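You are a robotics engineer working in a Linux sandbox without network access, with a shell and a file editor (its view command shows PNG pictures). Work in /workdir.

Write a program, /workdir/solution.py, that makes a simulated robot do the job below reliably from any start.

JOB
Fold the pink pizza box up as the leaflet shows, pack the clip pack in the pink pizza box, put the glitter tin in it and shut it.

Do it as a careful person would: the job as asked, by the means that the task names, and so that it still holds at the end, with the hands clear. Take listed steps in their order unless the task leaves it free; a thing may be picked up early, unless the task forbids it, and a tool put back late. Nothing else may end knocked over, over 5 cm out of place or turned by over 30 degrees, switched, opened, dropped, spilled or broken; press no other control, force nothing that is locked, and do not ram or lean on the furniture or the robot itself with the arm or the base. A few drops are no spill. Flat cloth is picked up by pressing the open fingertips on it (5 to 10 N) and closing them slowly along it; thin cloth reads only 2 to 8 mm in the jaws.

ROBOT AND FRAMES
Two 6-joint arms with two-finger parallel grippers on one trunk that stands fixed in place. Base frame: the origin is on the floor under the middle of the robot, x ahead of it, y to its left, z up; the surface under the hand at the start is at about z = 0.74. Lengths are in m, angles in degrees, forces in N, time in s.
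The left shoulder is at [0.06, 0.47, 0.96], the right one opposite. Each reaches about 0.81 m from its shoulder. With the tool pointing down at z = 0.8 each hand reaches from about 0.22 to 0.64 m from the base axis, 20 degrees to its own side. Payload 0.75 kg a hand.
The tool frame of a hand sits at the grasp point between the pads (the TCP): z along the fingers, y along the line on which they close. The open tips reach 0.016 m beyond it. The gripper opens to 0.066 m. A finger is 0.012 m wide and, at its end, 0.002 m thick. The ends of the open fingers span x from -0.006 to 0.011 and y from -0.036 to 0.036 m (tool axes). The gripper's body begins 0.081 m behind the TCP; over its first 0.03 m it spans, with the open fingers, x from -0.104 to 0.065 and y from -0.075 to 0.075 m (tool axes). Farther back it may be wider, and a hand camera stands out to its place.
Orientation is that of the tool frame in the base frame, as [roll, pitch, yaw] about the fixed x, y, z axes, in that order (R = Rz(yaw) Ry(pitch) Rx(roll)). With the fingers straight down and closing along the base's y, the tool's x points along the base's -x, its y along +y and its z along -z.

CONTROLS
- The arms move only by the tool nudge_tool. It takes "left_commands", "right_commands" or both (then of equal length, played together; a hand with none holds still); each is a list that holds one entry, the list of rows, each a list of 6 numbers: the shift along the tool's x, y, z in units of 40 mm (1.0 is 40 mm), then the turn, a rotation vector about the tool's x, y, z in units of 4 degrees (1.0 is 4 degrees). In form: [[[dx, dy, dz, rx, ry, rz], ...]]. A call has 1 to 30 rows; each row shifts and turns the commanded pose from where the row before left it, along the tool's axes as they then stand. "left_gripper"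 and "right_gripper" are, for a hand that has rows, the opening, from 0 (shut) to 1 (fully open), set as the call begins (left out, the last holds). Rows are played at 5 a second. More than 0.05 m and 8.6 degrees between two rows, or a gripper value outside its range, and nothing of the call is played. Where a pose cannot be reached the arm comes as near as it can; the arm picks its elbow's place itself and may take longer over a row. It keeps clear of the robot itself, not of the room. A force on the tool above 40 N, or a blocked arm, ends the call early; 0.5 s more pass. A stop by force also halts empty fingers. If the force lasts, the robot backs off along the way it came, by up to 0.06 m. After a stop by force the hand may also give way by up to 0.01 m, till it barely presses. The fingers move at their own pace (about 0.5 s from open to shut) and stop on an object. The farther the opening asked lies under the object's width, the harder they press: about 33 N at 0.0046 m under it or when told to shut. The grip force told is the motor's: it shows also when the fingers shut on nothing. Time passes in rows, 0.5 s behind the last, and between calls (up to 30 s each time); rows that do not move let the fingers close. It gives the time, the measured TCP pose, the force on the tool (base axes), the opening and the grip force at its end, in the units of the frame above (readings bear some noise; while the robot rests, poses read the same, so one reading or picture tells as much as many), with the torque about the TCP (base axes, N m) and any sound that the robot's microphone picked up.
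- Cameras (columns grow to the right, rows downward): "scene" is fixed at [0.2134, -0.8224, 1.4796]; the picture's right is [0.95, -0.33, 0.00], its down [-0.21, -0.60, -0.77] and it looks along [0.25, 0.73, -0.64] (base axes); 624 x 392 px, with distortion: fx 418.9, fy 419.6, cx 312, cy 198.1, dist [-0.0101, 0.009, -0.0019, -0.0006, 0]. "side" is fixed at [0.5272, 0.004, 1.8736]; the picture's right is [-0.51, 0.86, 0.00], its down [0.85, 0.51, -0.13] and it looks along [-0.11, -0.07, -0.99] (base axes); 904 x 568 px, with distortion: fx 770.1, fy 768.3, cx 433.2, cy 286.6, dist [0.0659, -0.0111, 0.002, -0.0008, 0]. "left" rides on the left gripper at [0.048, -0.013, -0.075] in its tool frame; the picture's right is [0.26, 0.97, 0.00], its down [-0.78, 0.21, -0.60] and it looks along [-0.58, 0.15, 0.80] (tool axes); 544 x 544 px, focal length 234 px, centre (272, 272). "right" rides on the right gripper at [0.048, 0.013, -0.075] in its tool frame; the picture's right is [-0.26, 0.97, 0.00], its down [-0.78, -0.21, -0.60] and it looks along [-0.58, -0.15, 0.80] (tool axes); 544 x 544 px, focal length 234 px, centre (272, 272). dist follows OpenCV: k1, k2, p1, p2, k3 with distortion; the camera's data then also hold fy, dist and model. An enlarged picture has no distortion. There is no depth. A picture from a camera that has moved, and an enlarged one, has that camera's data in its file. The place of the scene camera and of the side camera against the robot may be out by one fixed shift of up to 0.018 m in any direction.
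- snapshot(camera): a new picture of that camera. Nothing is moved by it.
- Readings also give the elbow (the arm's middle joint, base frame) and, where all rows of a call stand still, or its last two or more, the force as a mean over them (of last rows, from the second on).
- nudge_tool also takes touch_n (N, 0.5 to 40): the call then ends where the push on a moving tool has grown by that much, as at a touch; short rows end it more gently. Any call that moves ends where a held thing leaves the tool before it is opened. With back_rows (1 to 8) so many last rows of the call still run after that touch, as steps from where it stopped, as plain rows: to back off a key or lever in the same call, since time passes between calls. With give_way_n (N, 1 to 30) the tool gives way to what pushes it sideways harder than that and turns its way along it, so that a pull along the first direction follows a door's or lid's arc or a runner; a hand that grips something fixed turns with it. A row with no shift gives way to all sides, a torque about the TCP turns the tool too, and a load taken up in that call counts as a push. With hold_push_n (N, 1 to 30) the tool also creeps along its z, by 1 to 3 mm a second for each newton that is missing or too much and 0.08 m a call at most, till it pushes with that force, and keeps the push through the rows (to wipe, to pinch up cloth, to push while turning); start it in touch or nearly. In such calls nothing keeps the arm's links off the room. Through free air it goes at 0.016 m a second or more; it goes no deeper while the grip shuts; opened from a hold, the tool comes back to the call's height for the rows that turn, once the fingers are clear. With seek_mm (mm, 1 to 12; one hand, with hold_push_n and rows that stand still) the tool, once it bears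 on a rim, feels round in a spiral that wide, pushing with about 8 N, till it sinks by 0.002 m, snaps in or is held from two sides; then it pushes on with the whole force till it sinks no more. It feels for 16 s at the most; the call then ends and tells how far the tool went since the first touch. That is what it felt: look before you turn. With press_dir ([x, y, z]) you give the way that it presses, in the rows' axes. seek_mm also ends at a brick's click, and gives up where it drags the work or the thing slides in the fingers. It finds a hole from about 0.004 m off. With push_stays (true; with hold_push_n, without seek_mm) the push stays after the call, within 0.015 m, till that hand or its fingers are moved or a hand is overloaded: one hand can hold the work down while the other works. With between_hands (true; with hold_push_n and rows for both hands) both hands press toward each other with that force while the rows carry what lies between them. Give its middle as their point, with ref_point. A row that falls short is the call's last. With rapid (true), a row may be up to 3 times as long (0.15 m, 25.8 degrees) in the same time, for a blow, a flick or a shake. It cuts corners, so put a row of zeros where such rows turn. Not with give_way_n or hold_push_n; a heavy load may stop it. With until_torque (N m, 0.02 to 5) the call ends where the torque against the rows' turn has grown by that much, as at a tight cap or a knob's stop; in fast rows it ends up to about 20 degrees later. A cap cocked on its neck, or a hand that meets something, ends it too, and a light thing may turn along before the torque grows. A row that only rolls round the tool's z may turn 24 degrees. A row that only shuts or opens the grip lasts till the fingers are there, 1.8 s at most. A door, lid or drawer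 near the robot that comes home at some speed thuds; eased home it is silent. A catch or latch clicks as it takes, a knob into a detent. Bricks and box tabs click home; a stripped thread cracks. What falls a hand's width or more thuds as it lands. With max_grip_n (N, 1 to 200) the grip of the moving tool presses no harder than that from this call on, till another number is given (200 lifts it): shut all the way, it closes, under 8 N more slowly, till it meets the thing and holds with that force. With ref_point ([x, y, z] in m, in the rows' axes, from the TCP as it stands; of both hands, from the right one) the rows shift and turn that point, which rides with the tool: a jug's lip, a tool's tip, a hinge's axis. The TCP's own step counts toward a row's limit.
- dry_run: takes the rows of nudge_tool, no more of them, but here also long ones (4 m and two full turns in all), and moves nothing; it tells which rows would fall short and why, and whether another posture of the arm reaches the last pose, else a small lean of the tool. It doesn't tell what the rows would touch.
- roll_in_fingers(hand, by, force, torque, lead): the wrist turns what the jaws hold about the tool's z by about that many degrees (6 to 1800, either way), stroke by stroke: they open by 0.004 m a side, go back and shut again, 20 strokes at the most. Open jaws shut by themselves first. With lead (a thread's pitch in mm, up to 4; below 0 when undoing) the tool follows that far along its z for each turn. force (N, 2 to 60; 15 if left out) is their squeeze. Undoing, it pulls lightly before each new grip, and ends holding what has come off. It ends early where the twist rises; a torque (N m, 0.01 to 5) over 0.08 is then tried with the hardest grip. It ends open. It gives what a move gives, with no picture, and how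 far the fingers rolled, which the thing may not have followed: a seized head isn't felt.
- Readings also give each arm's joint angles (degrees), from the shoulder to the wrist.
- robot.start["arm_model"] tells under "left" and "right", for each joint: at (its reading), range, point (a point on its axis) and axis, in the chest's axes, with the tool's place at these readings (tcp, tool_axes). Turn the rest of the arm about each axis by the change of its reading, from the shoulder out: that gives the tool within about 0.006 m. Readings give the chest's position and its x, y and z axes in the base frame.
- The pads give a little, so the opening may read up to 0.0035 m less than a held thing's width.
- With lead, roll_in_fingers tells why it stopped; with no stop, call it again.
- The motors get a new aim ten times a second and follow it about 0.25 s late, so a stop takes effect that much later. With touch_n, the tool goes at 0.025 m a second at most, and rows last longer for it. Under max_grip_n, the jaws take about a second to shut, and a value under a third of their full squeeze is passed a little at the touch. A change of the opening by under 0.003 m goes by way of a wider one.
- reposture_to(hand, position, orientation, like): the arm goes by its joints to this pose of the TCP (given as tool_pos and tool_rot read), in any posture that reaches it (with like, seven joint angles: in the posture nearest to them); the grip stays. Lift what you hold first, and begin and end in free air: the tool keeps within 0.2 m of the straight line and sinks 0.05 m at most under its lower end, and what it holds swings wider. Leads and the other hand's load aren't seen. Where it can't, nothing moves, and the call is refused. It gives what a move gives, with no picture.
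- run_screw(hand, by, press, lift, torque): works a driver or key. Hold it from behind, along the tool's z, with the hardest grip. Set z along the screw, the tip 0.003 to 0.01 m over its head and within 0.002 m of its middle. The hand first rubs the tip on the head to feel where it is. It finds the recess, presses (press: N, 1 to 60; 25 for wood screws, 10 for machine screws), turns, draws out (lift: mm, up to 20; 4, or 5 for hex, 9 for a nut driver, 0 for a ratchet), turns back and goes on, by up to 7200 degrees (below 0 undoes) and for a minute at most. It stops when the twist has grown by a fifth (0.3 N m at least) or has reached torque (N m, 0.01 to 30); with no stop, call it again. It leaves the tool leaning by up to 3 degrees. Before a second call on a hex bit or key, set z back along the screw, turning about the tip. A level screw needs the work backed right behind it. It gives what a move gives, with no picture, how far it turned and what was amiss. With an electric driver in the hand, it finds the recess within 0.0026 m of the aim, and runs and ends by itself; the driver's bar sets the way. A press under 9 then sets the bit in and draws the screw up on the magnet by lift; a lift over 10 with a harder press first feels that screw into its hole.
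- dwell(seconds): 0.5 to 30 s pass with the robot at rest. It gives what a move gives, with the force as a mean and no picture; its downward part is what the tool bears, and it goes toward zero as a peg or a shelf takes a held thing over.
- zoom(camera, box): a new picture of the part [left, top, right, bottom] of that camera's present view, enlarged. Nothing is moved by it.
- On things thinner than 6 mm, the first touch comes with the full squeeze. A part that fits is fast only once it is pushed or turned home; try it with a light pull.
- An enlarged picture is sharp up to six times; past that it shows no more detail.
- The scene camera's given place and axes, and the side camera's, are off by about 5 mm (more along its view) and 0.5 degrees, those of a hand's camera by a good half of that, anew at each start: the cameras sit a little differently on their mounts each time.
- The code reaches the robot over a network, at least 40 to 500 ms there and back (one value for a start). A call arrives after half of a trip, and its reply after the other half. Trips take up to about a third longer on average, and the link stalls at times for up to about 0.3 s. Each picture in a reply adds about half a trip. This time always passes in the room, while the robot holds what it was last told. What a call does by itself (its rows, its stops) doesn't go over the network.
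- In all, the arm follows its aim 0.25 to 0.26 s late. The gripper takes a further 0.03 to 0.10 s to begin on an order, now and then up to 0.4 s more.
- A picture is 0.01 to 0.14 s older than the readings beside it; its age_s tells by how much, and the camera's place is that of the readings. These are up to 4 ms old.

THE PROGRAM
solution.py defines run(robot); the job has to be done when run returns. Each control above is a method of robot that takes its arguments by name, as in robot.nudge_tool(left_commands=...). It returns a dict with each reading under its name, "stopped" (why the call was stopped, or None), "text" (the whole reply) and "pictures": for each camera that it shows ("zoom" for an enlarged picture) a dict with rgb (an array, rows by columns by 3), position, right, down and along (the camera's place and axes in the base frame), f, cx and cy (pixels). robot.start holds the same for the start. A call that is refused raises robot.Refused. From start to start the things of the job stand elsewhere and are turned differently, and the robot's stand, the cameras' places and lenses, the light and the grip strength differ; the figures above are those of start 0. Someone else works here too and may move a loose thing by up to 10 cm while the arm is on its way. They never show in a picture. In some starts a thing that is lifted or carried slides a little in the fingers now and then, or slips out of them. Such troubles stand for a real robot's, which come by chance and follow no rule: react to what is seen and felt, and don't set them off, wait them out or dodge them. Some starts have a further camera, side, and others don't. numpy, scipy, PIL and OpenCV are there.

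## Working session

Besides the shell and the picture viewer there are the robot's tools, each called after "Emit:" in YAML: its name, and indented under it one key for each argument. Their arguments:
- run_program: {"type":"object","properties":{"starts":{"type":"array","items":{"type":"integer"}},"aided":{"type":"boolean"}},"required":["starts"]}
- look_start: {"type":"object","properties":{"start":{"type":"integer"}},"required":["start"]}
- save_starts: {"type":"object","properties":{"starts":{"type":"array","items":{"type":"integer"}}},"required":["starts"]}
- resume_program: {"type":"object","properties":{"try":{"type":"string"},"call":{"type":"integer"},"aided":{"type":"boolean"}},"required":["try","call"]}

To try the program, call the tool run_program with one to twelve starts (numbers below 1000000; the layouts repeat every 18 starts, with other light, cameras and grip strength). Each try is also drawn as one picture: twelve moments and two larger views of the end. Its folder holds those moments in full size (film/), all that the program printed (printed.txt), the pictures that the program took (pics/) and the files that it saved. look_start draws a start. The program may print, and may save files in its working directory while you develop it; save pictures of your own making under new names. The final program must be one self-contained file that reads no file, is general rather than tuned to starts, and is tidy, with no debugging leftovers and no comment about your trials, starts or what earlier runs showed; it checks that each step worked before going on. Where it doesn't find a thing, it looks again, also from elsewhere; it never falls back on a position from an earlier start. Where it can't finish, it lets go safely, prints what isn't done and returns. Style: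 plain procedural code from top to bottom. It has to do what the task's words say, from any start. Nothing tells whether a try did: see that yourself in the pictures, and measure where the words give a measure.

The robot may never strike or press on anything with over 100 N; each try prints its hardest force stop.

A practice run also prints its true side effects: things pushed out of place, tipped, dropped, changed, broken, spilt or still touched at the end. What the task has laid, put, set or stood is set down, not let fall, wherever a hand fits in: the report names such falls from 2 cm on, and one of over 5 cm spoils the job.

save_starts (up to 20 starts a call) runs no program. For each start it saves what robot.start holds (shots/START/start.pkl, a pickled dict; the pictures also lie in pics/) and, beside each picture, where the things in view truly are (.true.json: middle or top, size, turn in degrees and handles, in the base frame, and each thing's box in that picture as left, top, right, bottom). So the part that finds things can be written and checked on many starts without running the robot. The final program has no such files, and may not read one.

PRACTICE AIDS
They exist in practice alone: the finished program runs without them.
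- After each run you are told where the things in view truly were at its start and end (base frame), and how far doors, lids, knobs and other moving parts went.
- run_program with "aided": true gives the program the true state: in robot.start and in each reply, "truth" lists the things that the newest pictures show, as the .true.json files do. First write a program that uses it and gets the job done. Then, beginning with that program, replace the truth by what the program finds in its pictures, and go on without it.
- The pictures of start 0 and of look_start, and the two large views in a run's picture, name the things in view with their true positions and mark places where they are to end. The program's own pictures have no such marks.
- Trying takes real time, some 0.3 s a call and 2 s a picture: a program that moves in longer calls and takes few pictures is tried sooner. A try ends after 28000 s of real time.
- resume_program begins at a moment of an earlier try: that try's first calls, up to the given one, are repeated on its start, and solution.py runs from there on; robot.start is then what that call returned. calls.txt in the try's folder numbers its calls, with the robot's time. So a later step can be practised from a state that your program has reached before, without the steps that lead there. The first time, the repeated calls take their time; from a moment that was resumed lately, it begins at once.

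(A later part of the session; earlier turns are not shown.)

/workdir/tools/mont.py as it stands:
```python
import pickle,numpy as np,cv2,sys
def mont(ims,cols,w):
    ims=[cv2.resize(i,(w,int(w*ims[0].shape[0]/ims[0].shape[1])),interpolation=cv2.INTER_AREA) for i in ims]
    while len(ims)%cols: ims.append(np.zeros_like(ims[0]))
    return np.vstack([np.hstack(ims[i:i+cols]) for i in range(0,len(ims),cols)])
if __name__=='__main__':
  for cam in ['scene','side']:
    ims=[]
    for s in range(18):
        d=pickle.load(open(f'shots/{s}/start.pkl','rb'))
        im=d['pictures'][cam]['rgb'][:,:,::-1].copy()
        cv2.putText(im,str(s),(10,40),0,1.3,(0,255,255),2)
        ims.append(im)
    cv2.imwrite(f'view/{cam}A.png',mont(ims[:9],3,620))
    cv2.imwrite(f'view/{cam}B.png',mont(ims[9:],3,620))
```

Emit:
run_program:
  starts: [0]
  aided: true

```text
start 0: the program ran to its end; ended at 9 s after 12 calls; force stops 0; side effects: none; picture: runs/002_start0/film.png
truly, at the start (base frame, m): pink pizza box middle [0.438, -0.091, 0.741], turned -156.0 degrees; clip pack middle [0.485, 0.324, 0.754], turned -71.0 degrees; pink pizza box inside top [0.439, -0.092, 0.743], turned -156.0 degrees; glitter tin middle [0.364, 0.292, 0.754], turned -85.0 degrees; pink pizza box right side middle [0.323, -0.142, 0.741], turned to 0.0 degrees (shut 90.0, open 0.0); goods tray middle [0.431, 0.31, 0.745], turned -75.0 degrees; pink pizza box right front ear middle [0.269, -0.021, 0.741], turned to -0.0 degrees (shut 90.0, open 0.0); pink pizza box inner wall middle [0.362, 0.079, 0.741], turned to 0.0 degrees (shut 90.0, open 0.0); pink pizza box front wall middle [0.384, 0.029, 0.741], turned to -0.0 degrees (shut 90.0, open 0.0); pink pizza box wall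 top middle [0.373, 0.054, 0.741], turned to -0.0 degrees (shut 90.0, open 0.0); pink pizza box right back ear middle [0.376, -0.262, 0.741], turned to 0.0 degrees (shut 90.0, open 0.0); pink pizza box back wall middle [0.492, -0.211, 0.741], turned to -0.0 degrees (shut 90.0, open 0.0); pink pizza box left front ear middle [0.499, 0.082, 0.741], turned to -0.0 degrees (shut 90.0, open 0.0); pink pizza box left side middle [0.553, -0.039, 0.741], turned to 0.0 degrees (shut 90.0, open 0.0); pink pizza box left back ear middle [0.606, -0.159, 0.741], turned to 0.0 degrees (shut 90.0, open 0.0); pink pizza box right lid wing middle [0.438, -0.376, 0.741], turned to 0.0 degrees (shut 90.0, open 0.0)
truly, at the end (base frame, m): pink pizza box middle [0.438, -0.091, 0.741], turned -156.0 degrees; clip pack middle [0.485, 0.324, 0.754], turned -71.0 degrees; pink pizza box inside top [0.439, -0.092, 0.743], turned -156.0 degrees; glitter tin middle [0.364, 0.292, 0.754], turned -85.0 degrees; pink pizza box right side middle [0.323, -0.142, 0.741], turned to 0.0 degrees (shut 90.0, open 0.0); goods tray middle [0.431, 0.31, 0.745], turned -75.0 degrees; pink pizza box right front ear middle [0.269, -0.021, 0.741], turned to -0.0 degrees (shut 90.0, open 0.0); pink pizza box inner wall middle [0.362, 0.079, 0.741], turned to 0.0 degrees (shut 90.0, open 0.0); pink pizza box front wall middle [0.384, 0.029, 0.741], turned to -0.0 degrees (shut 90.0, open 0.0); pink pizza box wall top middle [0.373, 0.054, 0.741], turned to -0.0 degrees (shut 90.0, open 0.0); pink pizza box right back ear middle [0.376, -0.262, 0.741], turned to 0.0 degrees (shut 90.0, open 0.0); pink pizza box back wall middle [0.492, -0.211, 0.741], turned to -0.0 degrees (shut 90.0, open 0.0); pink pizza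 box left front ear middle [0.499, 0.082, 0.741], turned to -0.0 degrees (shut 90.0, open 0.0); pink pizza box left side middle [0.553, -0.039, 0.741], turned to 0.0 degrees (shut 90.0, open 0.0); pink pizza box left back ear middle [0.606, -0.159, 0.741], turned to 0.0 degrees (shut 90.0, open 0.0); pink pizza box right lid wing middle [0.438, -0.376, 0.741], turned to 0.0 degrees (shut 90.0, open 0.0)
truly, parts that move: pink pizza box right side turns from 90 (shut) to 0 (open) degrees: 0 at the start, 0 to 0 on the way, 0 at the end; pink pizza box right front ear turns from 90 (shut) to 0 (open) degrees: -0 at the start, -0 to -0 on the way, -0 at the end; pink pizza box inner wall turns from 90 (shut) to 0 (open) degrees: 0 at the start, 0 to 0 on the way, 0 at the end; pink pizza box front wall turns from 90 (shut) to 0 (open) degrees: -0 at the start, -0 to -0 on the way, -0 at the end; pink pizza box wall top turns from 90 (shut) to 0 (open) degrees: -0 at the start, -0 to -0 on the way, -0 at the end; pink pizza box right back ear turns from 90 (shut) to 0 (open) degrees: 0 at the start, 0 to 0 on the way, 0 at the end; pink pizza box back wall turns from 90 (shut) to 0 (open) degrees: -0 at the start, -0 to -0 on the way, -0 at the end; pink pizza box left front ear turns from 90 (shut) to 0 (open) degrees: -0 at the start, -0 to -0 on the way, -0 at the end
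75.0, 'tilt': 0, 'foot_top_z': [0.74, 0.75]}, {'name': 'pink pizza box right front ear', 'centre': [0.269, -0.021, 0.741], 'handles': [[0.263, 0.001, 0.741]], 'moves': 'turns', 'axis': [0.91, 0.41, 0.0], 'pivot': [0.28, -0.048, 0.741], 'now': -0.0, 'shut_open': [90.0, 0.0]}, {'name': 'pink pizza box inner wall', 'centre': [0.362, 0.079, 0.741], 'handles': [[0.355, 0.094, 0.741]], 'moves': 'turns', 'axis': [0.91, 0.41, 0.0], 'pivot': [0.372, 0.057, 0.741], 'now': 0.0, 'shut_open': [90.0, 0.0]}, {'name': 'pink pizza box front wall', 'centre': [0.384, 0.029, 0.741], 'moves': 'turns', 'axis': [0.91, 0.41, 0.0], 'pivot': [0.394, 0.006, 0.741], 'now': -0.0, 'shut_open': [90.0, 0.0]}, {'name': 'pink pizza box wall top', 'centre': [0.373, 0.054, 0.741], 'moves': 'turns', 'axis': [0.91, 0.41, 0.0], 'pivot': [0.374, 0.051, 0.741], 'now': -0.0, 'shut_open': [90.0, 0.0]}, {'name': 'pink pizza box right back ear', 'centre': [0.376, -0.262, 0.741], 'handles': [[0.389, -0.279, 0.741]], 'moves': 'turns', 'axis': [-0.91, -0.41, 0.0], 'pivot': [0.364, -0.237, 0.741], 'now': 0.0, 'shut_open': [90.0, 0.0]}, {'name': 'pink pizza box back wall', 'centre': [0.492, -0.211, 0.741], 'moves': 'turns', 'axis': [-0.91, -0.41, 0.0], 'pivot': [0.482, -0.188, 0.741], 'now': -0.0, 'shut_open': [90.0, 0.0]}, {'name': 'pink pizza box left front ear', 'centre': [0.499, 0.082, 0.741], 'handles': [[0.481, 0.098, 0.741]], 'moves': 'turns', 'axis': [0.91, 0.41, 0.0], 'pivot': [0.511, 0.055, 0.741], 'now': -0.0, 'shut_open': [90.0, 0.0]}, {'name': 'pink pizza box left side', 'centre': [0.553, -0.039, 0.741], 'moves': 'turns', 'axis': [0.41, -0.91, 0.0], 'pivot': [0.531, -0.049, 0.741], 'now': 0.0, 'shut_open': [90.0, 0.0]}, {'name': 'pink pizza box left back ear', 'centre': [0.606, -0.159, 0.741], 'handles': [[0.606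, -0.182, 0.741]], 'moves': 'turns', 'axis': [-0.91, -0.41, 0.0], 'pivot': [0.596, -0.133, 0.741], 'now': 0.0, 'shut_open': [90.0, 0.0]}, {'name': 'pink pizza box right lid wing', 'centre': [0.438, -0.376, 0.741], 'handles': [[0.43, -0.392, 0.741]], 'moves': 'turns', 'axis': [-0.41, 0.91, 0.0], 'pivot': [0.455, -0.365, 0.741], 'now': 0.0, 'shut_open': [90.0, 0.0]}]
['Refused', 'start']
2.09 times; it has an f, cx and cy of its own {'position': array([ 0.2863, -0.0989,  1.0964]), 'right': array([ 0.2522,  0.9676, -0.0145]), 'down': array([ 0.7812, -0.1947,  0.5932]), 'along': array([ 0.5711, -0.1609, -0.805 ]), 'f': 488.6, 'cx': 234.3, 'cy': -16.7, 'age_s': 0.042, 'rgb': (544, 544, 3)}
```

```bash
cd /workdir; ls -R runs | head -60; cat runs/002_start0/calls.txt; python3 - <<'E'
import cv2,glob,sys
sys.path.insert(0,'tools')
from mont import mont
fs=sorted(glob.glob('runs/002_start0/pics/*zoom*.png'))
print(fs)
ims=[cv2.rotate(cv2.imread(f),cv2.ROTATE_180) for f in fs[1:7]]
cv2.imwrite('view/a.png',mont(ims,3,600))
ims=[cv2.imread(f) for f in fs[7:11]]
cv2.imwrite('view/b.png',mont(ims,2,700))
E
```

```text
runs:
002_start0

runs/002_start0:
calls.txt
film
film.png
pics
printed.txt
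solution.py

runs/002_start0/film:
00_0s.png
01_0s.png
02_0s.png
03_6s.png
04_6s.png
05_6s.png
06_6s.png
07_6s.png
08_6s.png
09_9s.png
10_9s.png
11_9s.png

runs/002_start0/pics:
000_left.json
000_left.png
000_right.json
000_right.png
000_scene.json
000_scene.png
000_side.json
000_side.png
001_zoom.json
001_zoom.png
002_zoom.json
002_zoom.png
003_zoom.json
003_zoom.png
004_zoom.json
004_zoom.png
005_zoom.json
005_zoom.png
006_zoom.json
006_zoom.png
007_zoom.json
007_zoom.png
008_zoom.json
008_zoom.png
010_zoom.json
010_zoom.png
011_zoom.json
011_zoom.png
012_zoom.json
012_zoom.png
013_zoom.json
013_zoom.png
1 0.3 s zoom
2 1.1 s zoom
3 1.8 s zoom
4 2.5 s zoom
5 3.3 s zoom
6 4.0 s zoom
7 4.8 s zoom
8 5.5 s zoom
9 6.2 s zoom
10 6.9 s zoom
11 7.6 s zoom
12 8.3 s zoom
['runs/002_start0/pics/001_zoom.png', 'runs/002_start0/pics/002_zoom.png', 'runs/002_start0/pics/003_zoom.png', 'runs/002_start0/pics/004_zoom.png', 'runs/002_start0/pics/005_zoom.png', 'runs/002_start0/pics/006_zoom.png', 'runs/002_start0/pics/007_zoom.png', 'runs/002_start0/pics/008_zoom.png', 'runs/002_start0/pics/010_zoom.png', 'runs/002_start0/pics/011_zoom.png', 'runs/002_start0/pics/012_zoom.png', 'runs/002_start0/pics/013_zoom.png']
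```

View /workdir/view/a.png

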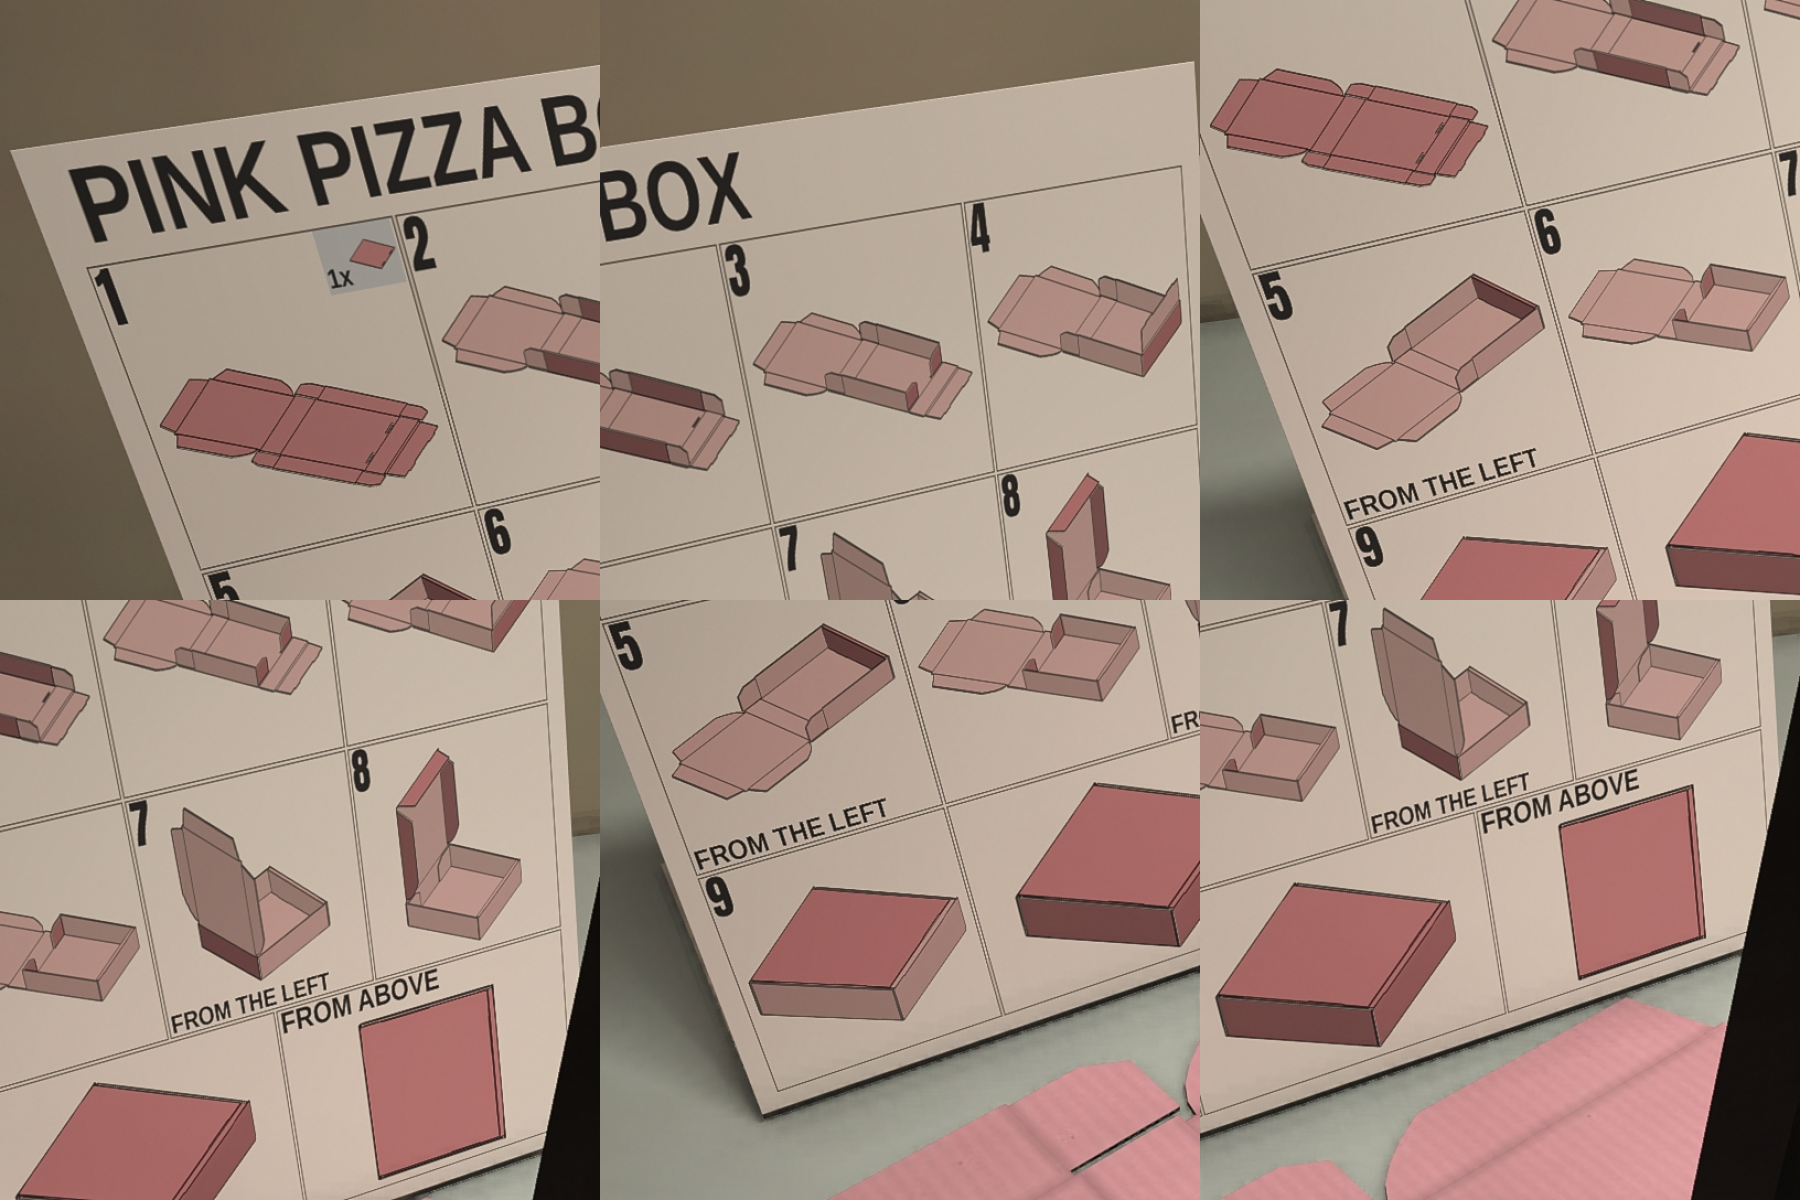

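```bash
cd /workdir; cat > tools/geo.py <<'E'
import pickle,json,glob,numpy as np,cv2
acc={}
for s in range(18):
    th={}
    for f in glob.glob(f'shots/{s}/pics/*.true.json'):
        for t in json.load(open(f))['things']: th[t['name']]=t
    b=th['pink pizza box']; c=np.array(b['centre'])
    # yaw from the pivots
    a=np.radians(b['yaw']+180)
    if 'pink pizza box front wall' in th and 'pink pizza box back wall' in th:
        d=np.array(th['pink pizza box inner wall']['centre'])-np.array(th['pink pizza box back wall']['centre'])
        a=np.arctan2(d[1],d[0])-np.pi/2
    R=np.array([[np.cos(a),-np.sin(a),0],[np.sin(a),np.cos(a),0],[0,0,1]])
    for n,t in th.items():
        if 'pivot' in t:
            e=acc.setdefault(n,{'c':[],'p':[],'h':[],'a':[],'so':t['shut_open']})
            e['c'].append(R.T@(np.array(t['centre'])-c)); e['p'].append(R.T@(np.array(t['pivot'])-c)); e['a'].append(R.T@np.array(t['axis']))
            if 'handles' in t: e['h'].append(R.T@(np.array(t['handles'][0])-c))
np.set_printoptions(precision=1,suppress=True)
for n,e in sorted(acc.items()):
    print(n[15:].ljust(16),len(e['c']),'c',1000*np.mean(e['c'],0),'p',1000*np.mean(e['p'],0),'ax',np.mean(e['a'],0),'h',1000*np.mean(e['h'],0) if e['h'] else None,e['so'], 'sd',1000*np.std(e['p'],0))
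E
python3 tools/geo.py
```

```text
Traceback (most recent call last):
  File "/workdir/tools/geo.py", line 11, in <module>
    d=np.array(th['pink pizza box inner wall']['centre'])-np.array(th['pink pizza box back wall']['centre'])
               ~~^^^^^^^^^^^^^^^^^^^^^^^^^^^^^
KeyError: 'pink pizza box inner wall'
```

```bash
cd /workdir; cat > solution.py <<'E'
import numpy as np, cv2, json
def run(robot):
    for b in [[150,180,370,400],[340,170,570,400],[440,170,560,290],[440,280,560,400],[270,170,390,290],[270,280,390,400],[150,170,270,290],[150,280,270,400]]:
        robot.zoom(camera='side',box=b)
E
```

```text
(no output)
```

Emit:
run_program:
  starts: [3]

```text
start 3: the program ran to its end; ended at 1 s after 8 calls; force stops 0; side effects: none; picture: runs/003_start3/film.png
truly, at the start (base frame, m): pink pizza box middle [0.468, -0.133, 0.741], turned 177.0 degrees; clip pack middle [0.53, 0.217, 0.754], turned 76.0 degrees; pink pizza box inside top [0.468, -0.135, 0.743], turned 177.0 degrees; glitter tin middle [0.649, 0.178, 0.754], turned 62.0 degrees; pink pizza box right side middle [0.342, -0.126, 0.741], turned to 0.0 degrees (shut 90.0, open 0.0); pink pizza box right back ear middle [0.335, -0.256, 0.741], turned to 0.0 degrees (shut 90.0, open 0.0); pink pizza box back wall middle [0.46, -0.264, 0.741], turned to -0.0 degrees (shut 90.0, open 0.0); pink pizza box right lid wing middle [0.337, -0.387, 0.741], turned to 0.0 degrees (shut 90.0, open 0.0); pink pizza box right front ear middle [0.35, 0.006, 0.741], turned to -0.0 degrees (shut 90.0, open 0.0); pink pizza box lid middle [0.453, -0.39, 0.741], turned to 0.0 degrees (shut 90.0, open 0.0); pink pizza box front wall middle [0.475, -0.002, 0.741], turned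 to -0.0 degrees (shut 90.0, open 0.0); pink pizza box left side middle [0.594, -0.14, 0.741], turned to 0.0 degrees (shut 90.0, open 0.0); pink pizza box left back ear middle [0.586, -0.271, 0.741], turned to 0.0 degrees (shut 90.0, open 0.0); pink pizza box wall top middle [0.477, 0.026, 0.741], turned to -0.0 degrees (shut 90.0, open 0.0); pink pizza box inner wall middle [0.479, 0.053, 0.741], turned to 0.0 degrees (shut 90.0, open 0.0); pink pizza box left lid wing middle [0.569, -0.4, 0.741], turned to 0.0 degrees (shut 90.0, open 0.0)
truly, at the end (base frame, m): pink pizza box middle [0.468, -0.133, 0.741], turned 177.0 degrees; clip pack middle [0.53, 0.217, 0.754], turned 76.0 degrees; pink pizza box inside top [0.468, -0.135, 0.743], turned 177.0 degrees; glitter tin middle [0.649, 0.178, 0.754], turned 62.0 degrees; pink pizza box right side middle [0.342, -0.126, 0.741], turned to 0.0 degrees (shut 90.0, open 0.0); pink pizza box right back ear middle [0.335, -0.256, 0.741], turned to 0.0 degrees (shut 90.0, open 0.0); pink pizza box back wall middle [0.46, -0.264, 0.741], turned to -0.0 degrees (shut 90.0, open 0.0); pink pizza box right lid wing middle [0.337, -0.387, 0.741], turned to 0.0 degrees (shut 90.0, open 0.0); pink pizza box right front ear middle [0.35, 0.006, 0.741], turned to -0.0 degrees (shut 90.0, open 0.0); pink pizza box lid middle [0.453, -0.39, 0.741], turned to 0.0 degrees (shut 90.0, open 0.0); pink pizza box front wall middle [0.475, -0.002, 0.741], turned to -0.0 degrees (shut 90.0, open 0.0); pink pizza box left back ear middle [0.586, -0.271, 0.741], turned to 0.0 degrees (shut 90.0, open 0.0); pink pizza box left side middle [0.594, -0.14, 0.741], turned to 0.0 degrees (shut 90.0, open 0.0); pink pizza box wall top middle [0.477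, 0.026, 0.741], turned to -0.0 degrees (shut 90.0, open 0.0); pink pizza box inner wall middle [0.479, 0.053, 0.741], turned to 0.0 degrees (shut 90.0, open 0.0); pink pizza box left lid wing middle [0.569, -0.4, 0.741], turned to 0.0 degrees (shut 90.0, open 0.0)
truly, parts that move: pink pizza box right side turns from 90 (shut) to 0 (open) degrees: 0 at the start, 0 to 0 on the way, 0 at the end; pink pizza box right back ear turns from 90 (shut) to 0 (open) degrees: 0 at the start, 0 to 0 on the way, 0 at the end; pink pizza box back wall turns from 90 (shut) to 0 (open) degrees: -0 at the start, -0 to -0 on the way, -0 at the end; pink pizza box right lid wing turns from 90 (shut) to 0 (open) degrees: 0 at the start, 0 to 0 on the way, 0 at the end; pink pizza box right front ear turns from 90 (shut) to 0 (open) degrees: -0 at the start, -0 to -0 on the way, -0 at the end; pink pizza box lid turns from 90 (shut) to 0 (open) degrees: 0 at the start, 0 to 0 on the way, 0 at the end; pink pizza box front wall turns from 90 (shut) to 0 (open) degrees: -0 at the start, -0 to -0 on the way, -0 at the end; pink pizza box left side turns from 90 (shut) to 0 (open) degrees: 0 at the start, 0 to 0 on the way, 0 at the end
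```

```bash
cd /workdir; sed -i "s/if 'pink pizza box front wall' in th and/if 'pink pizza box inner wall' in th and/" tools/geo.py; python3 tools/geo.py; cat > tools/rect.py <<'E'
import numpy as np,cv2,json,glob
def load(f):
    p=json.load(open(f[:-4]+'.json')); p['rgb']=cv2.imread(f)[:,:,::-1]; return p
def project(p,P):
    d=np.asarray(P)-np.array(p['position'])
    z=d@np.array(p['along']); x=d@np.array(p['right'])/z; y=d@np.array(p['down'])/z
    if 'dist' in p and p['dist'] is not None:
        k1,k2,p1,p2,k3=p['dist']; r=x*x+y*y; g=1+k1*r+k2*r*r+k3*r**3
        x,y=x*g+2*p1*x*y+p2*(r+2*x*x), y*g+p1*(r+2*y*y)+2*p2*x*y
    return np.stack([p['f']*x+p['cx'],p.get('fy',p['f'])*y+p['cy']],-1)
if __name__=='__main__':
    fs=sorted(glob.glob('runs/003_start3/pics/*zoom.png'))
    a=np.radians(-3.4); c=np.array([0.468,-0.133,0.743])
    ex=np.array([np.cos(a),np.sin(a),0]); ey=np.array([-np.sin(a),np.cos(a),0])
    S=2.8
    v=0.24-np.arange(int(680*S))/1000/S; u=0.17-np.arange(int(340*S))/1000/S
    P=c+u[:,None,None]*ex+v[None,:,None]*ey
    out=np.zeros(P.shape[:2]+(3,),np.uint8)
    for f in fs:
        p=load(f); m=project(p,P).astype(np.float32); h,w=p['rgb'].shape[:2]
        ok=(m[...,0]>1)&(m[...,0]<w-2)&(m[...,1]>1)&(m[...,1]<h-2)
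        out[ok]=cv2.remap(p['rgb'][:,:,::-1].copy(),m[...,0],m[...,1],cv2.INTER_CUBIC)[ok]
    cv2.imwrite('view/blank_raw.png',out)
    for k in range(-440,241,20):
        x=int((240-k)*S); cv2.line(out,(x,0),(x,12),(0,0,0),1); cv2.putText(out,str(k),(x-15,26),0,0.4,(0,0,0),1)
    for k in range(-160,161,20):
        y=int((170-k)*S); cv2.line(out,(0,y),(12,y),(0,0,0),1); cv2.putText(out,str(k),(14,y+4),0,0.4,(0,0,0),1)
    cv2.imwrite('view/a.png',out)
E
python3 tools/rect.py
```

```text
back wall        18 c [  -0.  -131.2    0. ] p [   0.  -106.7    0. ] ax [-1.  0.  0.] h None [90.0, 0.0] sd [0.5 0.5 0. ]
front wall       18 c [  0.  131.2   0. ] p [ -0.1 106.5   0. ] ax [ 1. -0.  0.] h None [90.0, 0.0] sd [0.4 0.4 0. ]
inner wall       17 c [ -0.  186.4   0. ] p [ -0.  162.4   0. ] ax [ 1. -0.  0.] h [  0.1 202.6   0. ] [90.0, 0.0] sd [0.5 0.5 0. ]
left back ear    18 c [ 125.9 -130.8    0. ] p [ 126.7 -103.1    0. ] ax [-1.  0.  0.] h [ 116.1 -151.8    0. ] [90.0, 0.0] sd [0.4 0.4 0. ]
left front ear   16 c [126.1 132.4   0. ] p [126.7 103.2   0. ] ax [ 1. -0.  0.] h [116.2 155.2   0. ] [90.0, 0.0] sd [0.4 0.4 0. ]
left lid wing    6 c [ 116.1 -261.     0. ] p [  96.9 -257.5    0. ] ax [-0. -1.  0.] h [ 129.9 -272.     0. ] [90.0, 0.0] sd [0.6 0.3 0. ]
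left side        18 c [126.  -0.   0.] p [101.4  -0.1   0. ] ax [-0. -1.  0.] h None [90.0, 0.0] sd [0.4 0.5 0. ]
lid              13 c [  -0.  -257.4    0. ] p [  -0.2 -155.8    0. ] ax [-1.  0.  0.] h None [90.0, 0.0] sd [0.5 0.3 0. ]
right back ear   16 c [-126.  -130.6    0. ] p [-126.9 -103.1    0. ] ax [-1.  0.  0.] h [-121.9 -151.7    0. ] [90.0, 0.0] sd [0.5 0.6 0. ]
right front ear  12 c [-125.9  132.5    0. ] p [-126.8  103.3    0. ] ax [ 1. -0.  0.] h [-121.8  155.4    0. ] [90.0, 0.0] sd [0.4 0.5 0. ]
right lid wing   6 c [-116.5 -260.6    0. ] p [ -97.3 -257.5    0. ] ax [0. 1. 0.] h [-130.1 -271.7    0. ] [90.0, 0.0] sd [0.8 0.6 0. ]
right side       17 c [-126.2    0.1    0. ] p [-101.6    0.1    0. ] ax [0. 1. 0.] h None [90.0, 0.0] sd [0.5 0.4 0. ]
wall top         17 c [ -0.  159.2   0. ] p [ -0.  155.6   0. ] ax [ 1. -0.  0.] h None [90.0, 0.0] sd [0.5 0.4 0. ]
```

View /workdir/view/a.png

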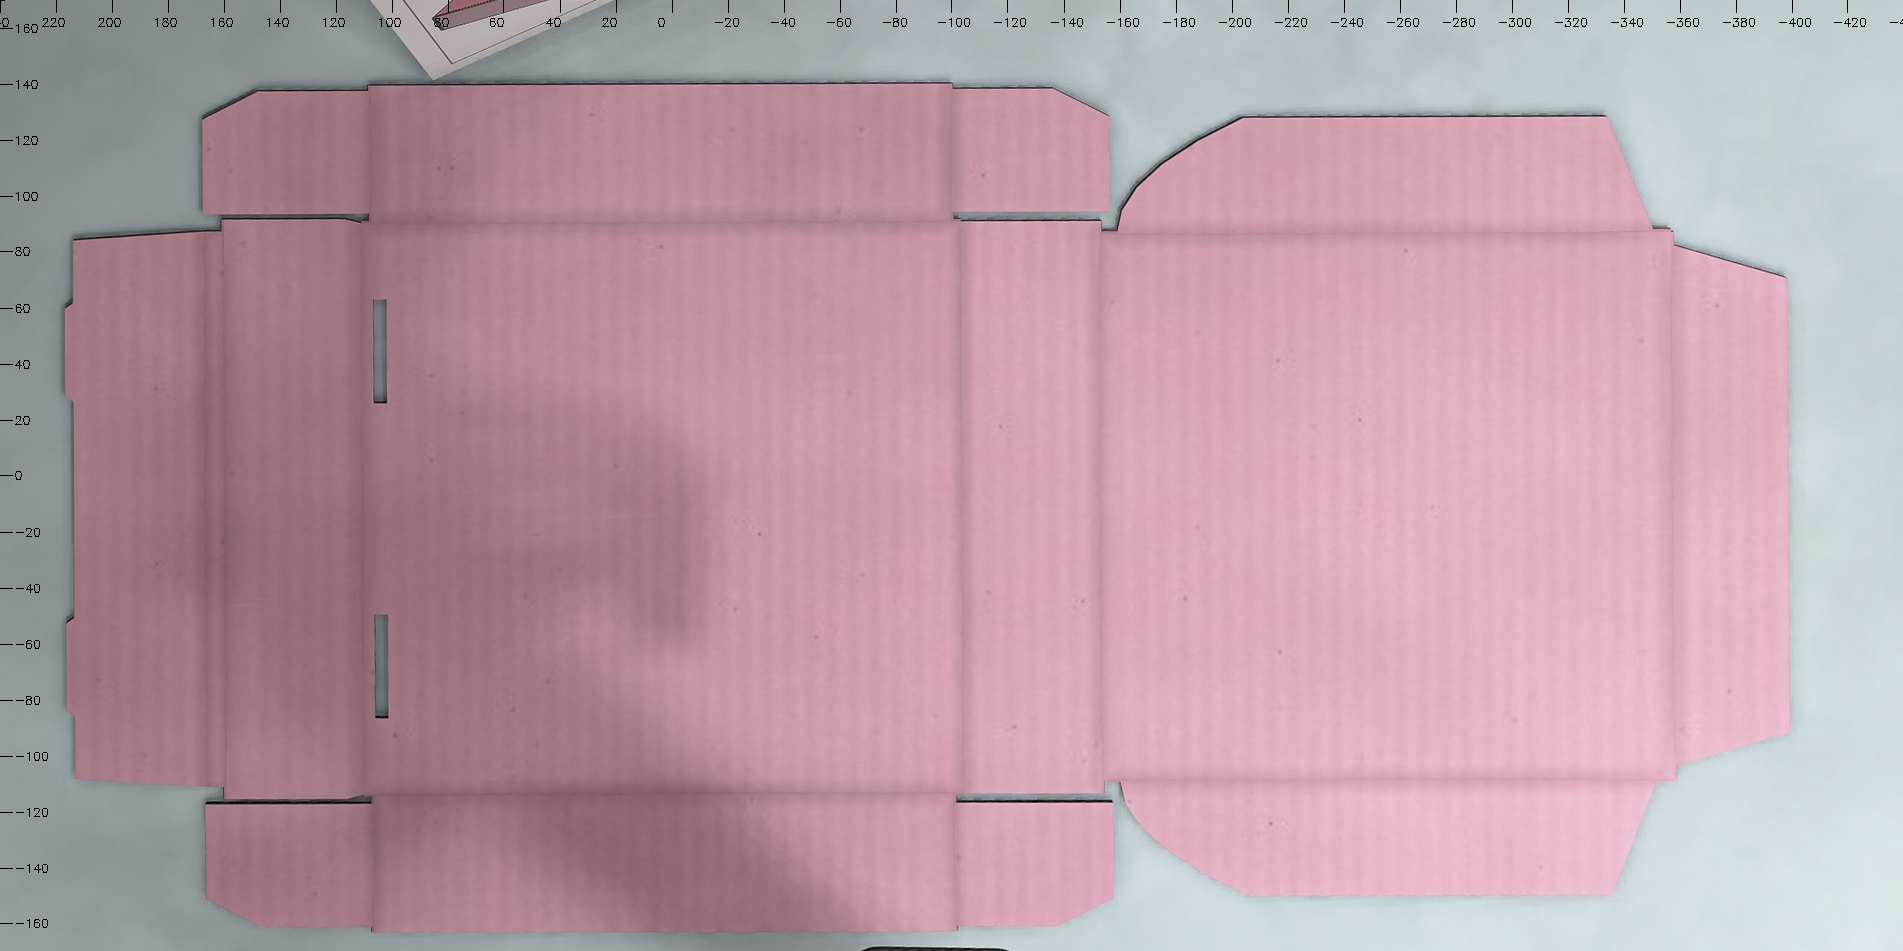

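```bash
cd /workdir
cat > solution.py <<'E'
import numpy as np, cv2, json, time
from scipy.spatial.transform import Rotation as Rot
def show(tag,r,h='right'):
    print(tag,r['time'],r[h+'_tool_pos'],r[h+'_tool_rot'],r[h+'_force'],r[h+'_gripper_width'],r['stopped'],list(r.get('pictures',{}).keys()), len(r.get('truth',[])))
def run(robot):
    show('s',robot.start)
    for i in range(3):
        r=robot.nudge_tool(right_commands=[[[0]*6]]); show('z',r)
    print(r['text']); print(r.keys())
    r=robot.nudge_tool(right_commands=[[[0,0,0.5,0,0,0]]*4]); show('dn80',r)
    r=robot.nudge_tool(right_commands=[[[0]*6]]); show('z',r)
    r=robot.nudge_tool(right_commands=[[[0,0,-0.5,0,0,0]]*4]); show('up80',r)
    for i in range(6):
        r=robot.nudge_tool(right_commands=[[[0,0.05,0,0,0,0]]]); show('y2',r)
    for i in range(6):
        r=robot.nudge_tool(right_commands=[[[0,-0.05,0,0,0,0]]]); show('y-2',r)
    for i in range(6):
        r=robot.nudge_tool(right_commands=[[[0,0,0.05,0,0,0]]]); show('z2',r)
    for i in range(6):
        r=robot.nudge_tool(right_commands=[[[0,0,-0.05,0,0,0]]]); show('z-2',r)
    r=robot.dry_run(right_commands=[[[0,0,5,0,0,0],[0,0,0,0,10,0],[0,0,0,0,0,30]]]); print(r)
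    r=robot.snapshot(camera='right'); show('snap',r); print(r.keys())
    r=robot.nudge_tool(right_commands=[[[0]*6]*3],right_gripper=0); show('z',r)
    r=robot.snapshot(camera='right'); 
    r=robot.snapshot(camera='scene'); 
E
```

```text
(no output)
```

Emit:
run_program:
  starts: [17]
  aided: true

```text
start 17: the program crashed; ended at 26 s after 32 calls; force stops 0; side effects: none; picture: runs/004_start17/film.png
truly, at the start (base frame, m): pink pizza box middle [0.391, -0.077, 0.741], turned 179.0 degrees; clip pack middle [0.44, 0.299, 0.754], turned -63.0 degrees; pink pizza box inside top [0.391, -0.079, 0.743], turned 179.0 degrees; glitter tin middle [0.325, 0.251, 0.754], turned -77.0 degrees; pink pizza box right side middle [0.265, -0.076, 0.741], turned to 0.0 degrees (shut 90.0, open 0.0); pink pizza box front wall middle [0.392, 0.054, 0.741], turned to -0.0 degrees (shut 90.0, open 0.0); pink pizza box right front ear middle [0.266, 0.056, 0.741], turned to -0.0 degrees (shut 90.0, open 0.0); pink pizza box back wall middle [0.39, -0.208, 0.741], turned to -0.0 degrees (shut 90.0, open 0.0); pink pizza box wall top middle [0.392, 0.082, 0.741], turned to -0.0 degrees (shut 90.0, open 0.0); pink pizza box right back ear middle [0.264, -0.207, 0.741], turned to 0.0 degrees (shut 90.0, open 0.0); pink pizza box left side middle [0.517, -0.078, 0.741], turned to 0.0 degrees (shut 90.0, open 0.0); pink pizza box inner wall middle [0.392, 0.109, 0.741], turned to 0.0 degrees (shut 90.0, open 0.0); goods tray middle [0.39, 0.278, 0.745], turned -67.0 degrees; pink pizza box left front ear middle [0.518, 0.054, 0.741], turned to -0.0 degrees (shut 90.0, open 0.0); pink pizza box left back ear middle [0.516, -0.209, 0.741], turned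 to 0.0 degrees (shut 90.0, open 0.0); pink pizza box lid middle [0.389, -0.334, 0.741], turned to 0.0 degrees (shut 90.0, open 0.0)
truly, at the end (base frame, m): pink pizza box middle [0.391, -0.077, 0.741], turned 179.0 degrees; clip pack middle [0.44, 0.299, 0.754], turned -63.0 degrees; pink pizza box inside top [0.391, -0.079, 0.743], turned 179.0 degrees; glitter tin middle [0.325, 0.251, 0.754], turned -77.0 degrees; pink pizza box right side middle [0.265, -0.076, 0.741], turned to 0.0 degrees (shut 90.0, open 0.0); pink pizza box front wall middle [0.392, 0.054, 0.741], turned to -0.0 degrees (shut 90.0, open 0.0); pink pizza box right front ear middle [0.266, 0.056, 0.741], turned to -0.0 degrees (shut 90.0, open 0.0); pink pizza box back wall middle [0.39, -0.208, 0.741], turned to -0.0 degrees (shut 90.0, open 0.0); pink pizza box wall top middle [0.392, 0.082, 0.741], turned to -0.0 degrees (shut 90.0, open 0.0); pink pizza box right back ear middle [0.264, -0.207, 0.741], turned to 0.0 degrees (shut 90.0, open 0.0); pink pizza box left side middle [0.517, -0.078, 0.741], turned to 0.0 degrees (shut 90.0, open 0.0); pink pizza box inner wall middle [0.392, 0.109, 0.741], turned to 0.0 degrees (shut 90.0, open 0.0); goods tray middle [0.39, 0.278, 0.745], turned -67.0 degrees; pink pizza box left front ear middle [0.518, 0.054, 0.741], turned to -0.0 degrees (shut 90.0, open 0.0); pink pizza box left back ear middle [0.516, -0.209, 0.741], turned to 0.0 degrees (shut 90.0, open 0.0); pink pizza box lid middle [0.389, -0.334, 0.741], turned to 0.0 degrees (shut 90.0, open 0.0)
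truly, parts that move: pink pizza box right side turns from 90 (shut) to 0 (open) degrees: 0 at the start, 0 to 0 on the way, 0 at the end; pink pizza box front wall turns from 90 (shut) to 0 (open) degrees: -0 at the start, -0 to -0 on the way, -0 at the end; pink pizza box right front ear turns from 90 (shut) to 0 (open) degrees: -0 at the start, -0 to -0 on the way, -0 at the end; pink pizza box back wall turns from 90 (shut) to 0 (open) degrees: -0 at the start, -0 to -0 on the way, -0 at the end; pink pizza box wall top turns from 90 (shut) to 0 (open) degrees: -0 at the start, -0 to -0 on the way, -0 at the end; pink pizza box right back ear turns from 90 (shut) to 0 (open) degrees: 0 at the start, 0 to 0 on the way, 0 at the end; pink pizza box left side turns from 90 (shut) to 0 (open) degrees: 0 at the start, 0 to 0 on the way, 0 at the end; pink pizza box inner wall turns from 90 (shut) to 0 (open) degrees: 0 at the start, 0 to 0 on the way, 0 at the end
: -0.0, 'shut_open': [90.0, 0.0]}, {'name': 'pink pizza box back wall', 'centre': [0.39, -0.208, 0.741], 'moves': 'turns', 'axis': [-1.0, 0.01, 0.0], 'pivot': [0.39, -0.184, 0.741], 'now': -0.0, 'shut_open': [90.0, 0.0]}, {'name': 'pink pizza box wall top', 'centre': [0.392, 0.082, 0.741], 'moves': 'turns', 'axis': [1.0, -0.01, 0.0], 'pivot': [0.392, 0.079, 0.741], 'now': -0.0, 'shut_open': [90.0, 0.0]}, {'name': 'pink pizza box right back ear', 'centre': [0.264, -0.207, 0.741], 'handles': [[0.268, -0.228, 0.741]], 'moves': 'turns', 'axis': [-1.0, 0.01, 0.0], 'pivot': [0.263, -0.179, 0.741], 'now': 0.0, 'shut_open': [90.0, 0.0]}, {'name': 'pink pizza box left side', 'centre': [0.517, -0.078, 0.741], 'moves': 'turns', 'axis': [-0.01, -1.0, 0.0], 'pivot': [0.492, -0.078, 0.741], 'now': 0.0, 'shut_open': [90.0, 0.0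]}, {'name': 'pink pizza box inner wall', 'centre': [0.392, 0.109, 0.741], 'handles': [[0.393, 0.126, 0.741]], 'moves': 'turns', 'axis': [1.0, -0.01, 0.0], 'pivot': [0.392, 0.085, 0.741], 'now': 0.0, 'shut_open': [90.0, 0.0]}, {'name': 'goods tray', 'centre': [0.39, 0.278, 0.745], 'size': [0.11, 0.26, 0.01], 'yaw': -67.0, 'tilt': 0, 'foot_top_z': [0.74, 0.75]}, {'name': 'pink pizza box left front ear', 'centre': [0.518, 0.054, 0.741], 'handles': [[0.508, 0.077, 0.741]], 'moves': 'turns', 'axis': [1.0, -0.01, 0.0], 'pivot': [0.518, 0.025, 0.741], 'now': -0.0, 'shut_open': [90.0, 0.0]}, {'name': 'pink pizza box left back ear', 'centre': [0.516, -0.209, 0.741], 'handles': [[0.506, -0.23, 0.741]], 'moves': 'turns', 'axis': [-1.0, 0.01, 0.0], 'pivot': [0.517, -0.181, 0.741], 'now': 0.0, 'shut_open': [90.0, 0.0]}, {'name': 'pink pizza box lid', 'centre': [0.389, -0.334, 0.741], 'moves': 'turns', 'axis': [-1.0, 0.01, 0.0], 'pivot': [0.389, -0.233, 0.741], 'now': 0.0, 'shut_open': [90.0, 0.0]}], 'pictures': {}}
Traceback (most recent call last):
  File "solution.py", line 22, in run
    r=robot.snapshot(camera='right'); show('snap',r); print(r.keys())
                                      ~~~~^^^^^^^^^^
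  File "solution.py", line 4, in show
    print(tag,r['time'],r[h+'_tool_pos'],r[h+'_tool_rot'],r[h+'_force'],r[h+'_gripper_width'],r['stopped'],list(r.get('pictures',{}).keys()), len(r.get('truth',[])))
              ~^^^^^^^^
KeyError: 'time'
```

```bash
cd /workdir; d=$(ls -d runs/* | tail -1); cut -c1-900 $d/printed.txt; ls $d/pics
```

```text
s 0.0 [0.3463, -0.0653, 0.9721] [-179.2, -0.5, -179.7] [-0.6, -0.2, 0.2] 0.0662 None ['scene', 'right', 'left', 'side'] 16
z 0.9 [0.3462, -0.0658, 0.9726] [-179.0, -0.6, -179.7] [-1.6, -3.2, -0.7] 0.0662 None [] 16
z 1.8 [0.3464, -0.0658, 0.9726] [-179.1, -0.6, -179.7] [-1.2, -1.2, -1.2] 0.0662 None [] 16
z 2.6 [0.3464, -0.0658, 0.9726] [-179.1, -0.6, -179.7] [0.1, 0.4, -0.3] 0.0662 None [] 16
time: 2.6
left_tool_pos: [0.3561, 0.2176, 1.0342]
left_tool_rot: [179.5, -0.7, 179.9]
left_force: [0.7, -0.5, 0.4]
left_mean force: [-0.02, -0.1, 0.09]
left_ft_torque: [-0.01, -0.01, 0.0]
left_gripper_width: 0.0661
left_grip_force: 0.1
left_joint angles: [40.4, 6.4, 0.0, 87.0, 0.1, 87.5, 40.3]
left_elbow: [0.1289, 0.411, 1.2504]
right_tool_pos: [0.3464, -0.0658, 0.9726]
right_tool_rot: [-179.1, -0.6, -179.7]
right_force: [0.1, 0.4, -0.3]
right_mean force: [-0.3, -0.2, -0.29]
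right_ft_torque: [0.02, 0.05, 0.02]
right_gripper_width: 0.0662
right_grip_force: 0.0
right_joint angles: [54.7, 29.5, 0.0, 64.1, -0.1, 87.4, 54.4]
right_elbow: [0.1757, -0.3071, 1.1925]
right joints allow a turn about the tool's z of: [120.0, -230.0]
chest position: [-0.0, 0.0, 0.96]
chest axes: [[1.0, 0.0, 0.0], [0.0, 1.0, 0.0], [0.0, 0.0, 1.0]]
dict_keys(['stopped', 'text', 'time', 'left_tool_pos', 'left_tool_rot', 'left_force', 'left_mean force', 'left_ft_torque', 'left_gripper_width', 'left_grip_force', 'left_joint angles', 'left_elbow', 'right_tool_pos', 'right_tool_rot', 'right_force', 'right_mean force', 'right_ft_torque', 'right_gripper_width', 'right_grip_force', 'right_joint angles', 'right_elbow', "right joints allow a turn about the tool's z of", 'chest position', 'chest axes', 'truth', 'pictures'])
dn80 4.0 [0.347, -0.0644, 0.8991] [-179.6, -0.2, -179.7] [0.0, -0.1, 1.7] 0.0662 None [] 16
z 4.9 [0.3467, -0.0649, 0.898] [-179.5, -0.2, -179.7] [0.4, -0.8, 0.8] 0.0662 None [] 16
up80 6.3 [0.346, -0.0663, 0.9601] [-178.1, -1.2, -179.7] [0.6, 0.2, -1.1] 0.0662 None [] 16
y2 7.1 [0.347, -0.0645, 0.9644] [-178.5, -0.9, -179.7] [0.5, -0.1, -1.7] 0.0662 None [] 16
y2 7.9 [0.3469, -0.063, 0.9679] [-178.8, -0.7, -179.6] [-1.3, -1.4, -1.6] 0.0662 None [] 16
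y2 8.7 [0.3468, -0.0609, 0.9716] [-179.1, -0.5, -179.6] [-2.1, -2.1, -1.4] 0.0662 None [] 16
y2 9.6 [0.3466, -0.059, 0.9741] [-179.3, -0.3, -179.6] [-2.0, -3.5, -0.9] 0.0662 None [] 16
y2 10.4 [0.3468, -0.0569, 0.9748] [-179.4, -0.3, -179.6] [-2.6, -3.0, -1.3] 0.0662 None [] 16
y2 11.2 [0.3469, -0.0546, 0.9741] [-179.4, -0.3, -179.6] [-2.7, -3.9, -0.9] 0.0662 None [] 16
y-2 12.0 [0.3469, -0.0545, 0.9741] [-179.4, -0.3, -179.6] [1.1, 0.9, 0.9] 0.0662 None [] 16
y-2 12.9 [0.3462, -0.056, 0.9713] [-179.0, -0.5, -179.6] [1.9, 3.7, 1.8] 0.0662 None [] 16
y-2 13.7 [0.3458, -0.0579, 0.9671] [-178.7, -0.8, -179.7] [2.6, 3.2, 0.8] 0.0662 None [] 16
y-2 14.5 [0.3458, -0.0597, 0.9645] [-178.4, -1.0, -179.7] [2.5, 4.5, 0.6] 0.0662 None [] 16
y-2 15.3 [0.3459, -0.0616, 0.9641] [-178.4, -1.0, -179.7] [3.4, 5.0, -0.3] 0.0662 None [] 16
y-2 16.1 [0.3458, -0.0638, 0.9641] [-178.4, -1.0, -179.7] [3.5, 3.9, -0.1] 0.0662 None [] 16
z2 17.1 [0.3463, -0.064, 0.9624] [-178.4, -1.0, -179.7] [3.1, 4.3, 1.4] 0.0662 None [] 16
z2 17.9 [0.3465, -0.064, 0.9612] [-178.5, -0.9, -179.7] [3.5, 4.6, 1.8] 0.0662 None [] 16
z2 18.7 [0.3457, -0.0646, 0.9583] [-178.4, -1.0, -179.7] [3.1, 4.3, 0.8] 0.0662 None [] 16
z2 19.5 [0.3458, -0.0649, 0.9571] [-178.4, -1.0, -179.7] [2.8, 4.1, 0.1] 0.0662 None [] 16
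z2 20.3 [0.3461, -0.0642, 0.9564] [-178.6, -0.9, -179.7] [1.7, 4.4, 1.1] 0.0662 None [] 16
z2 21.2 [0.3459, -0.0642, 0.9547] [-178.6, -0.8, -179.7] [2.1, 3.5, 0.8] 0.0662 None [] 16
z-2 22.0 [0.3459, -0.0642, 0.9548] [-178.6, -0.8, -179.7] [0.9, 2.2, -0.2] 0.0662 None [] 16
z-2 22.8 [0.3455, -0.0652, 0.9552] [-178.4, -1.0, -179.7] [0.3, 0.3, -0.9] 0.0662 None [] 16
z-2 23.6 [0.345, -0.0665, 0.9558] [-178.1, -1.2, -179.7] [-0.2, 0.6, -1.5] 0.0662 None [] 16
z-2 24.4 [0.3449, -0.0662, 0.9577] [-178.1, -1.2, -179.7] [-0.4, 0.8, -2.7] 0.0662 None [] 16
z-2 25.3 [0.3448, -0.0659, 0.9594] [-178.1, -1.2, -179.7] [-0.2, 0.9, -0.7] 0.0662 None [] 16
z-2 26.1 [0.345, -0.0657, 0.9621] [-178.2, -1.1, -179.7] [0.3, -0.2, -2.0] 0.0662 None [] 16
{'stopped': None, 'text': 'every row is in reach', 'every row is in reach': '', 'truth': [{'name': 'pink pizza box', 'centre': [0.391, -0.077, 0.741], 'size': [0.203, 0.213, 0.003], 'yaw': 179.0, 'tilt': 0, 'foot_top_z': [0.74, 0.743]}, {'name': 'clip pack', 'centre': [0.44, 0.299, 0.754], 'size': [0.05, 0.11, 0.02], 'yaw': -63.0, 'tilt': 0, 'foot_top_z': [0.744, 0.764]}, {'name': 'pink pizza box inside', 'top': [0.391, -0.079, 0.743], 'size': [0.176, 0.176], 'yaw': 179.0}, {'name': 'glitter tin', 'centre': [0.325, 0.251, 0.754], 'size': [0.053, 0.053, 0.021], 'yaw': -77.0, 'tilt': 0, 'foot_top_z': [0.744, 0.765]}, {'name': 'pink pizza box right side', 'centre': [0.265, -0.076, 0.741], 'moves': 'turns', 'axis': [0.01, 1.0, 0.0], 'pivot': [0.289, -0.076, 0.741], 'now': 0.0, 'shut_open': [90.0, 0.0]}, {'name': 'pink pizza box front wall', 'centre': [0.392, 0.054, 0.741], 'moves': 'turns', 
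Traceback (most recent call last):
  File "solution.py", line 22, in run
    r=robot.snapshot(camera='right'); show('snap',r); print(r.keys())
                                      ~~~~^^^^^^^^^^
  File "solution.py", line 4, in show
    print(tag,r['time'],r[h+'_tool_pos'],r[h+'_tool_rot'],r[h+'_force'],r[h+'_gripper_width'],r['stopped'],list(r.get('pictures',{}).keys()), len(r.get('truth',[])))
              ~^^^^^^^^
KeyError: 'time'
000_left.json
000_left.png
000_right.json
000_right.png
000_scene.json
000_scene.png
000_side.json
000_side.png
036_right.json
036_right.png
```

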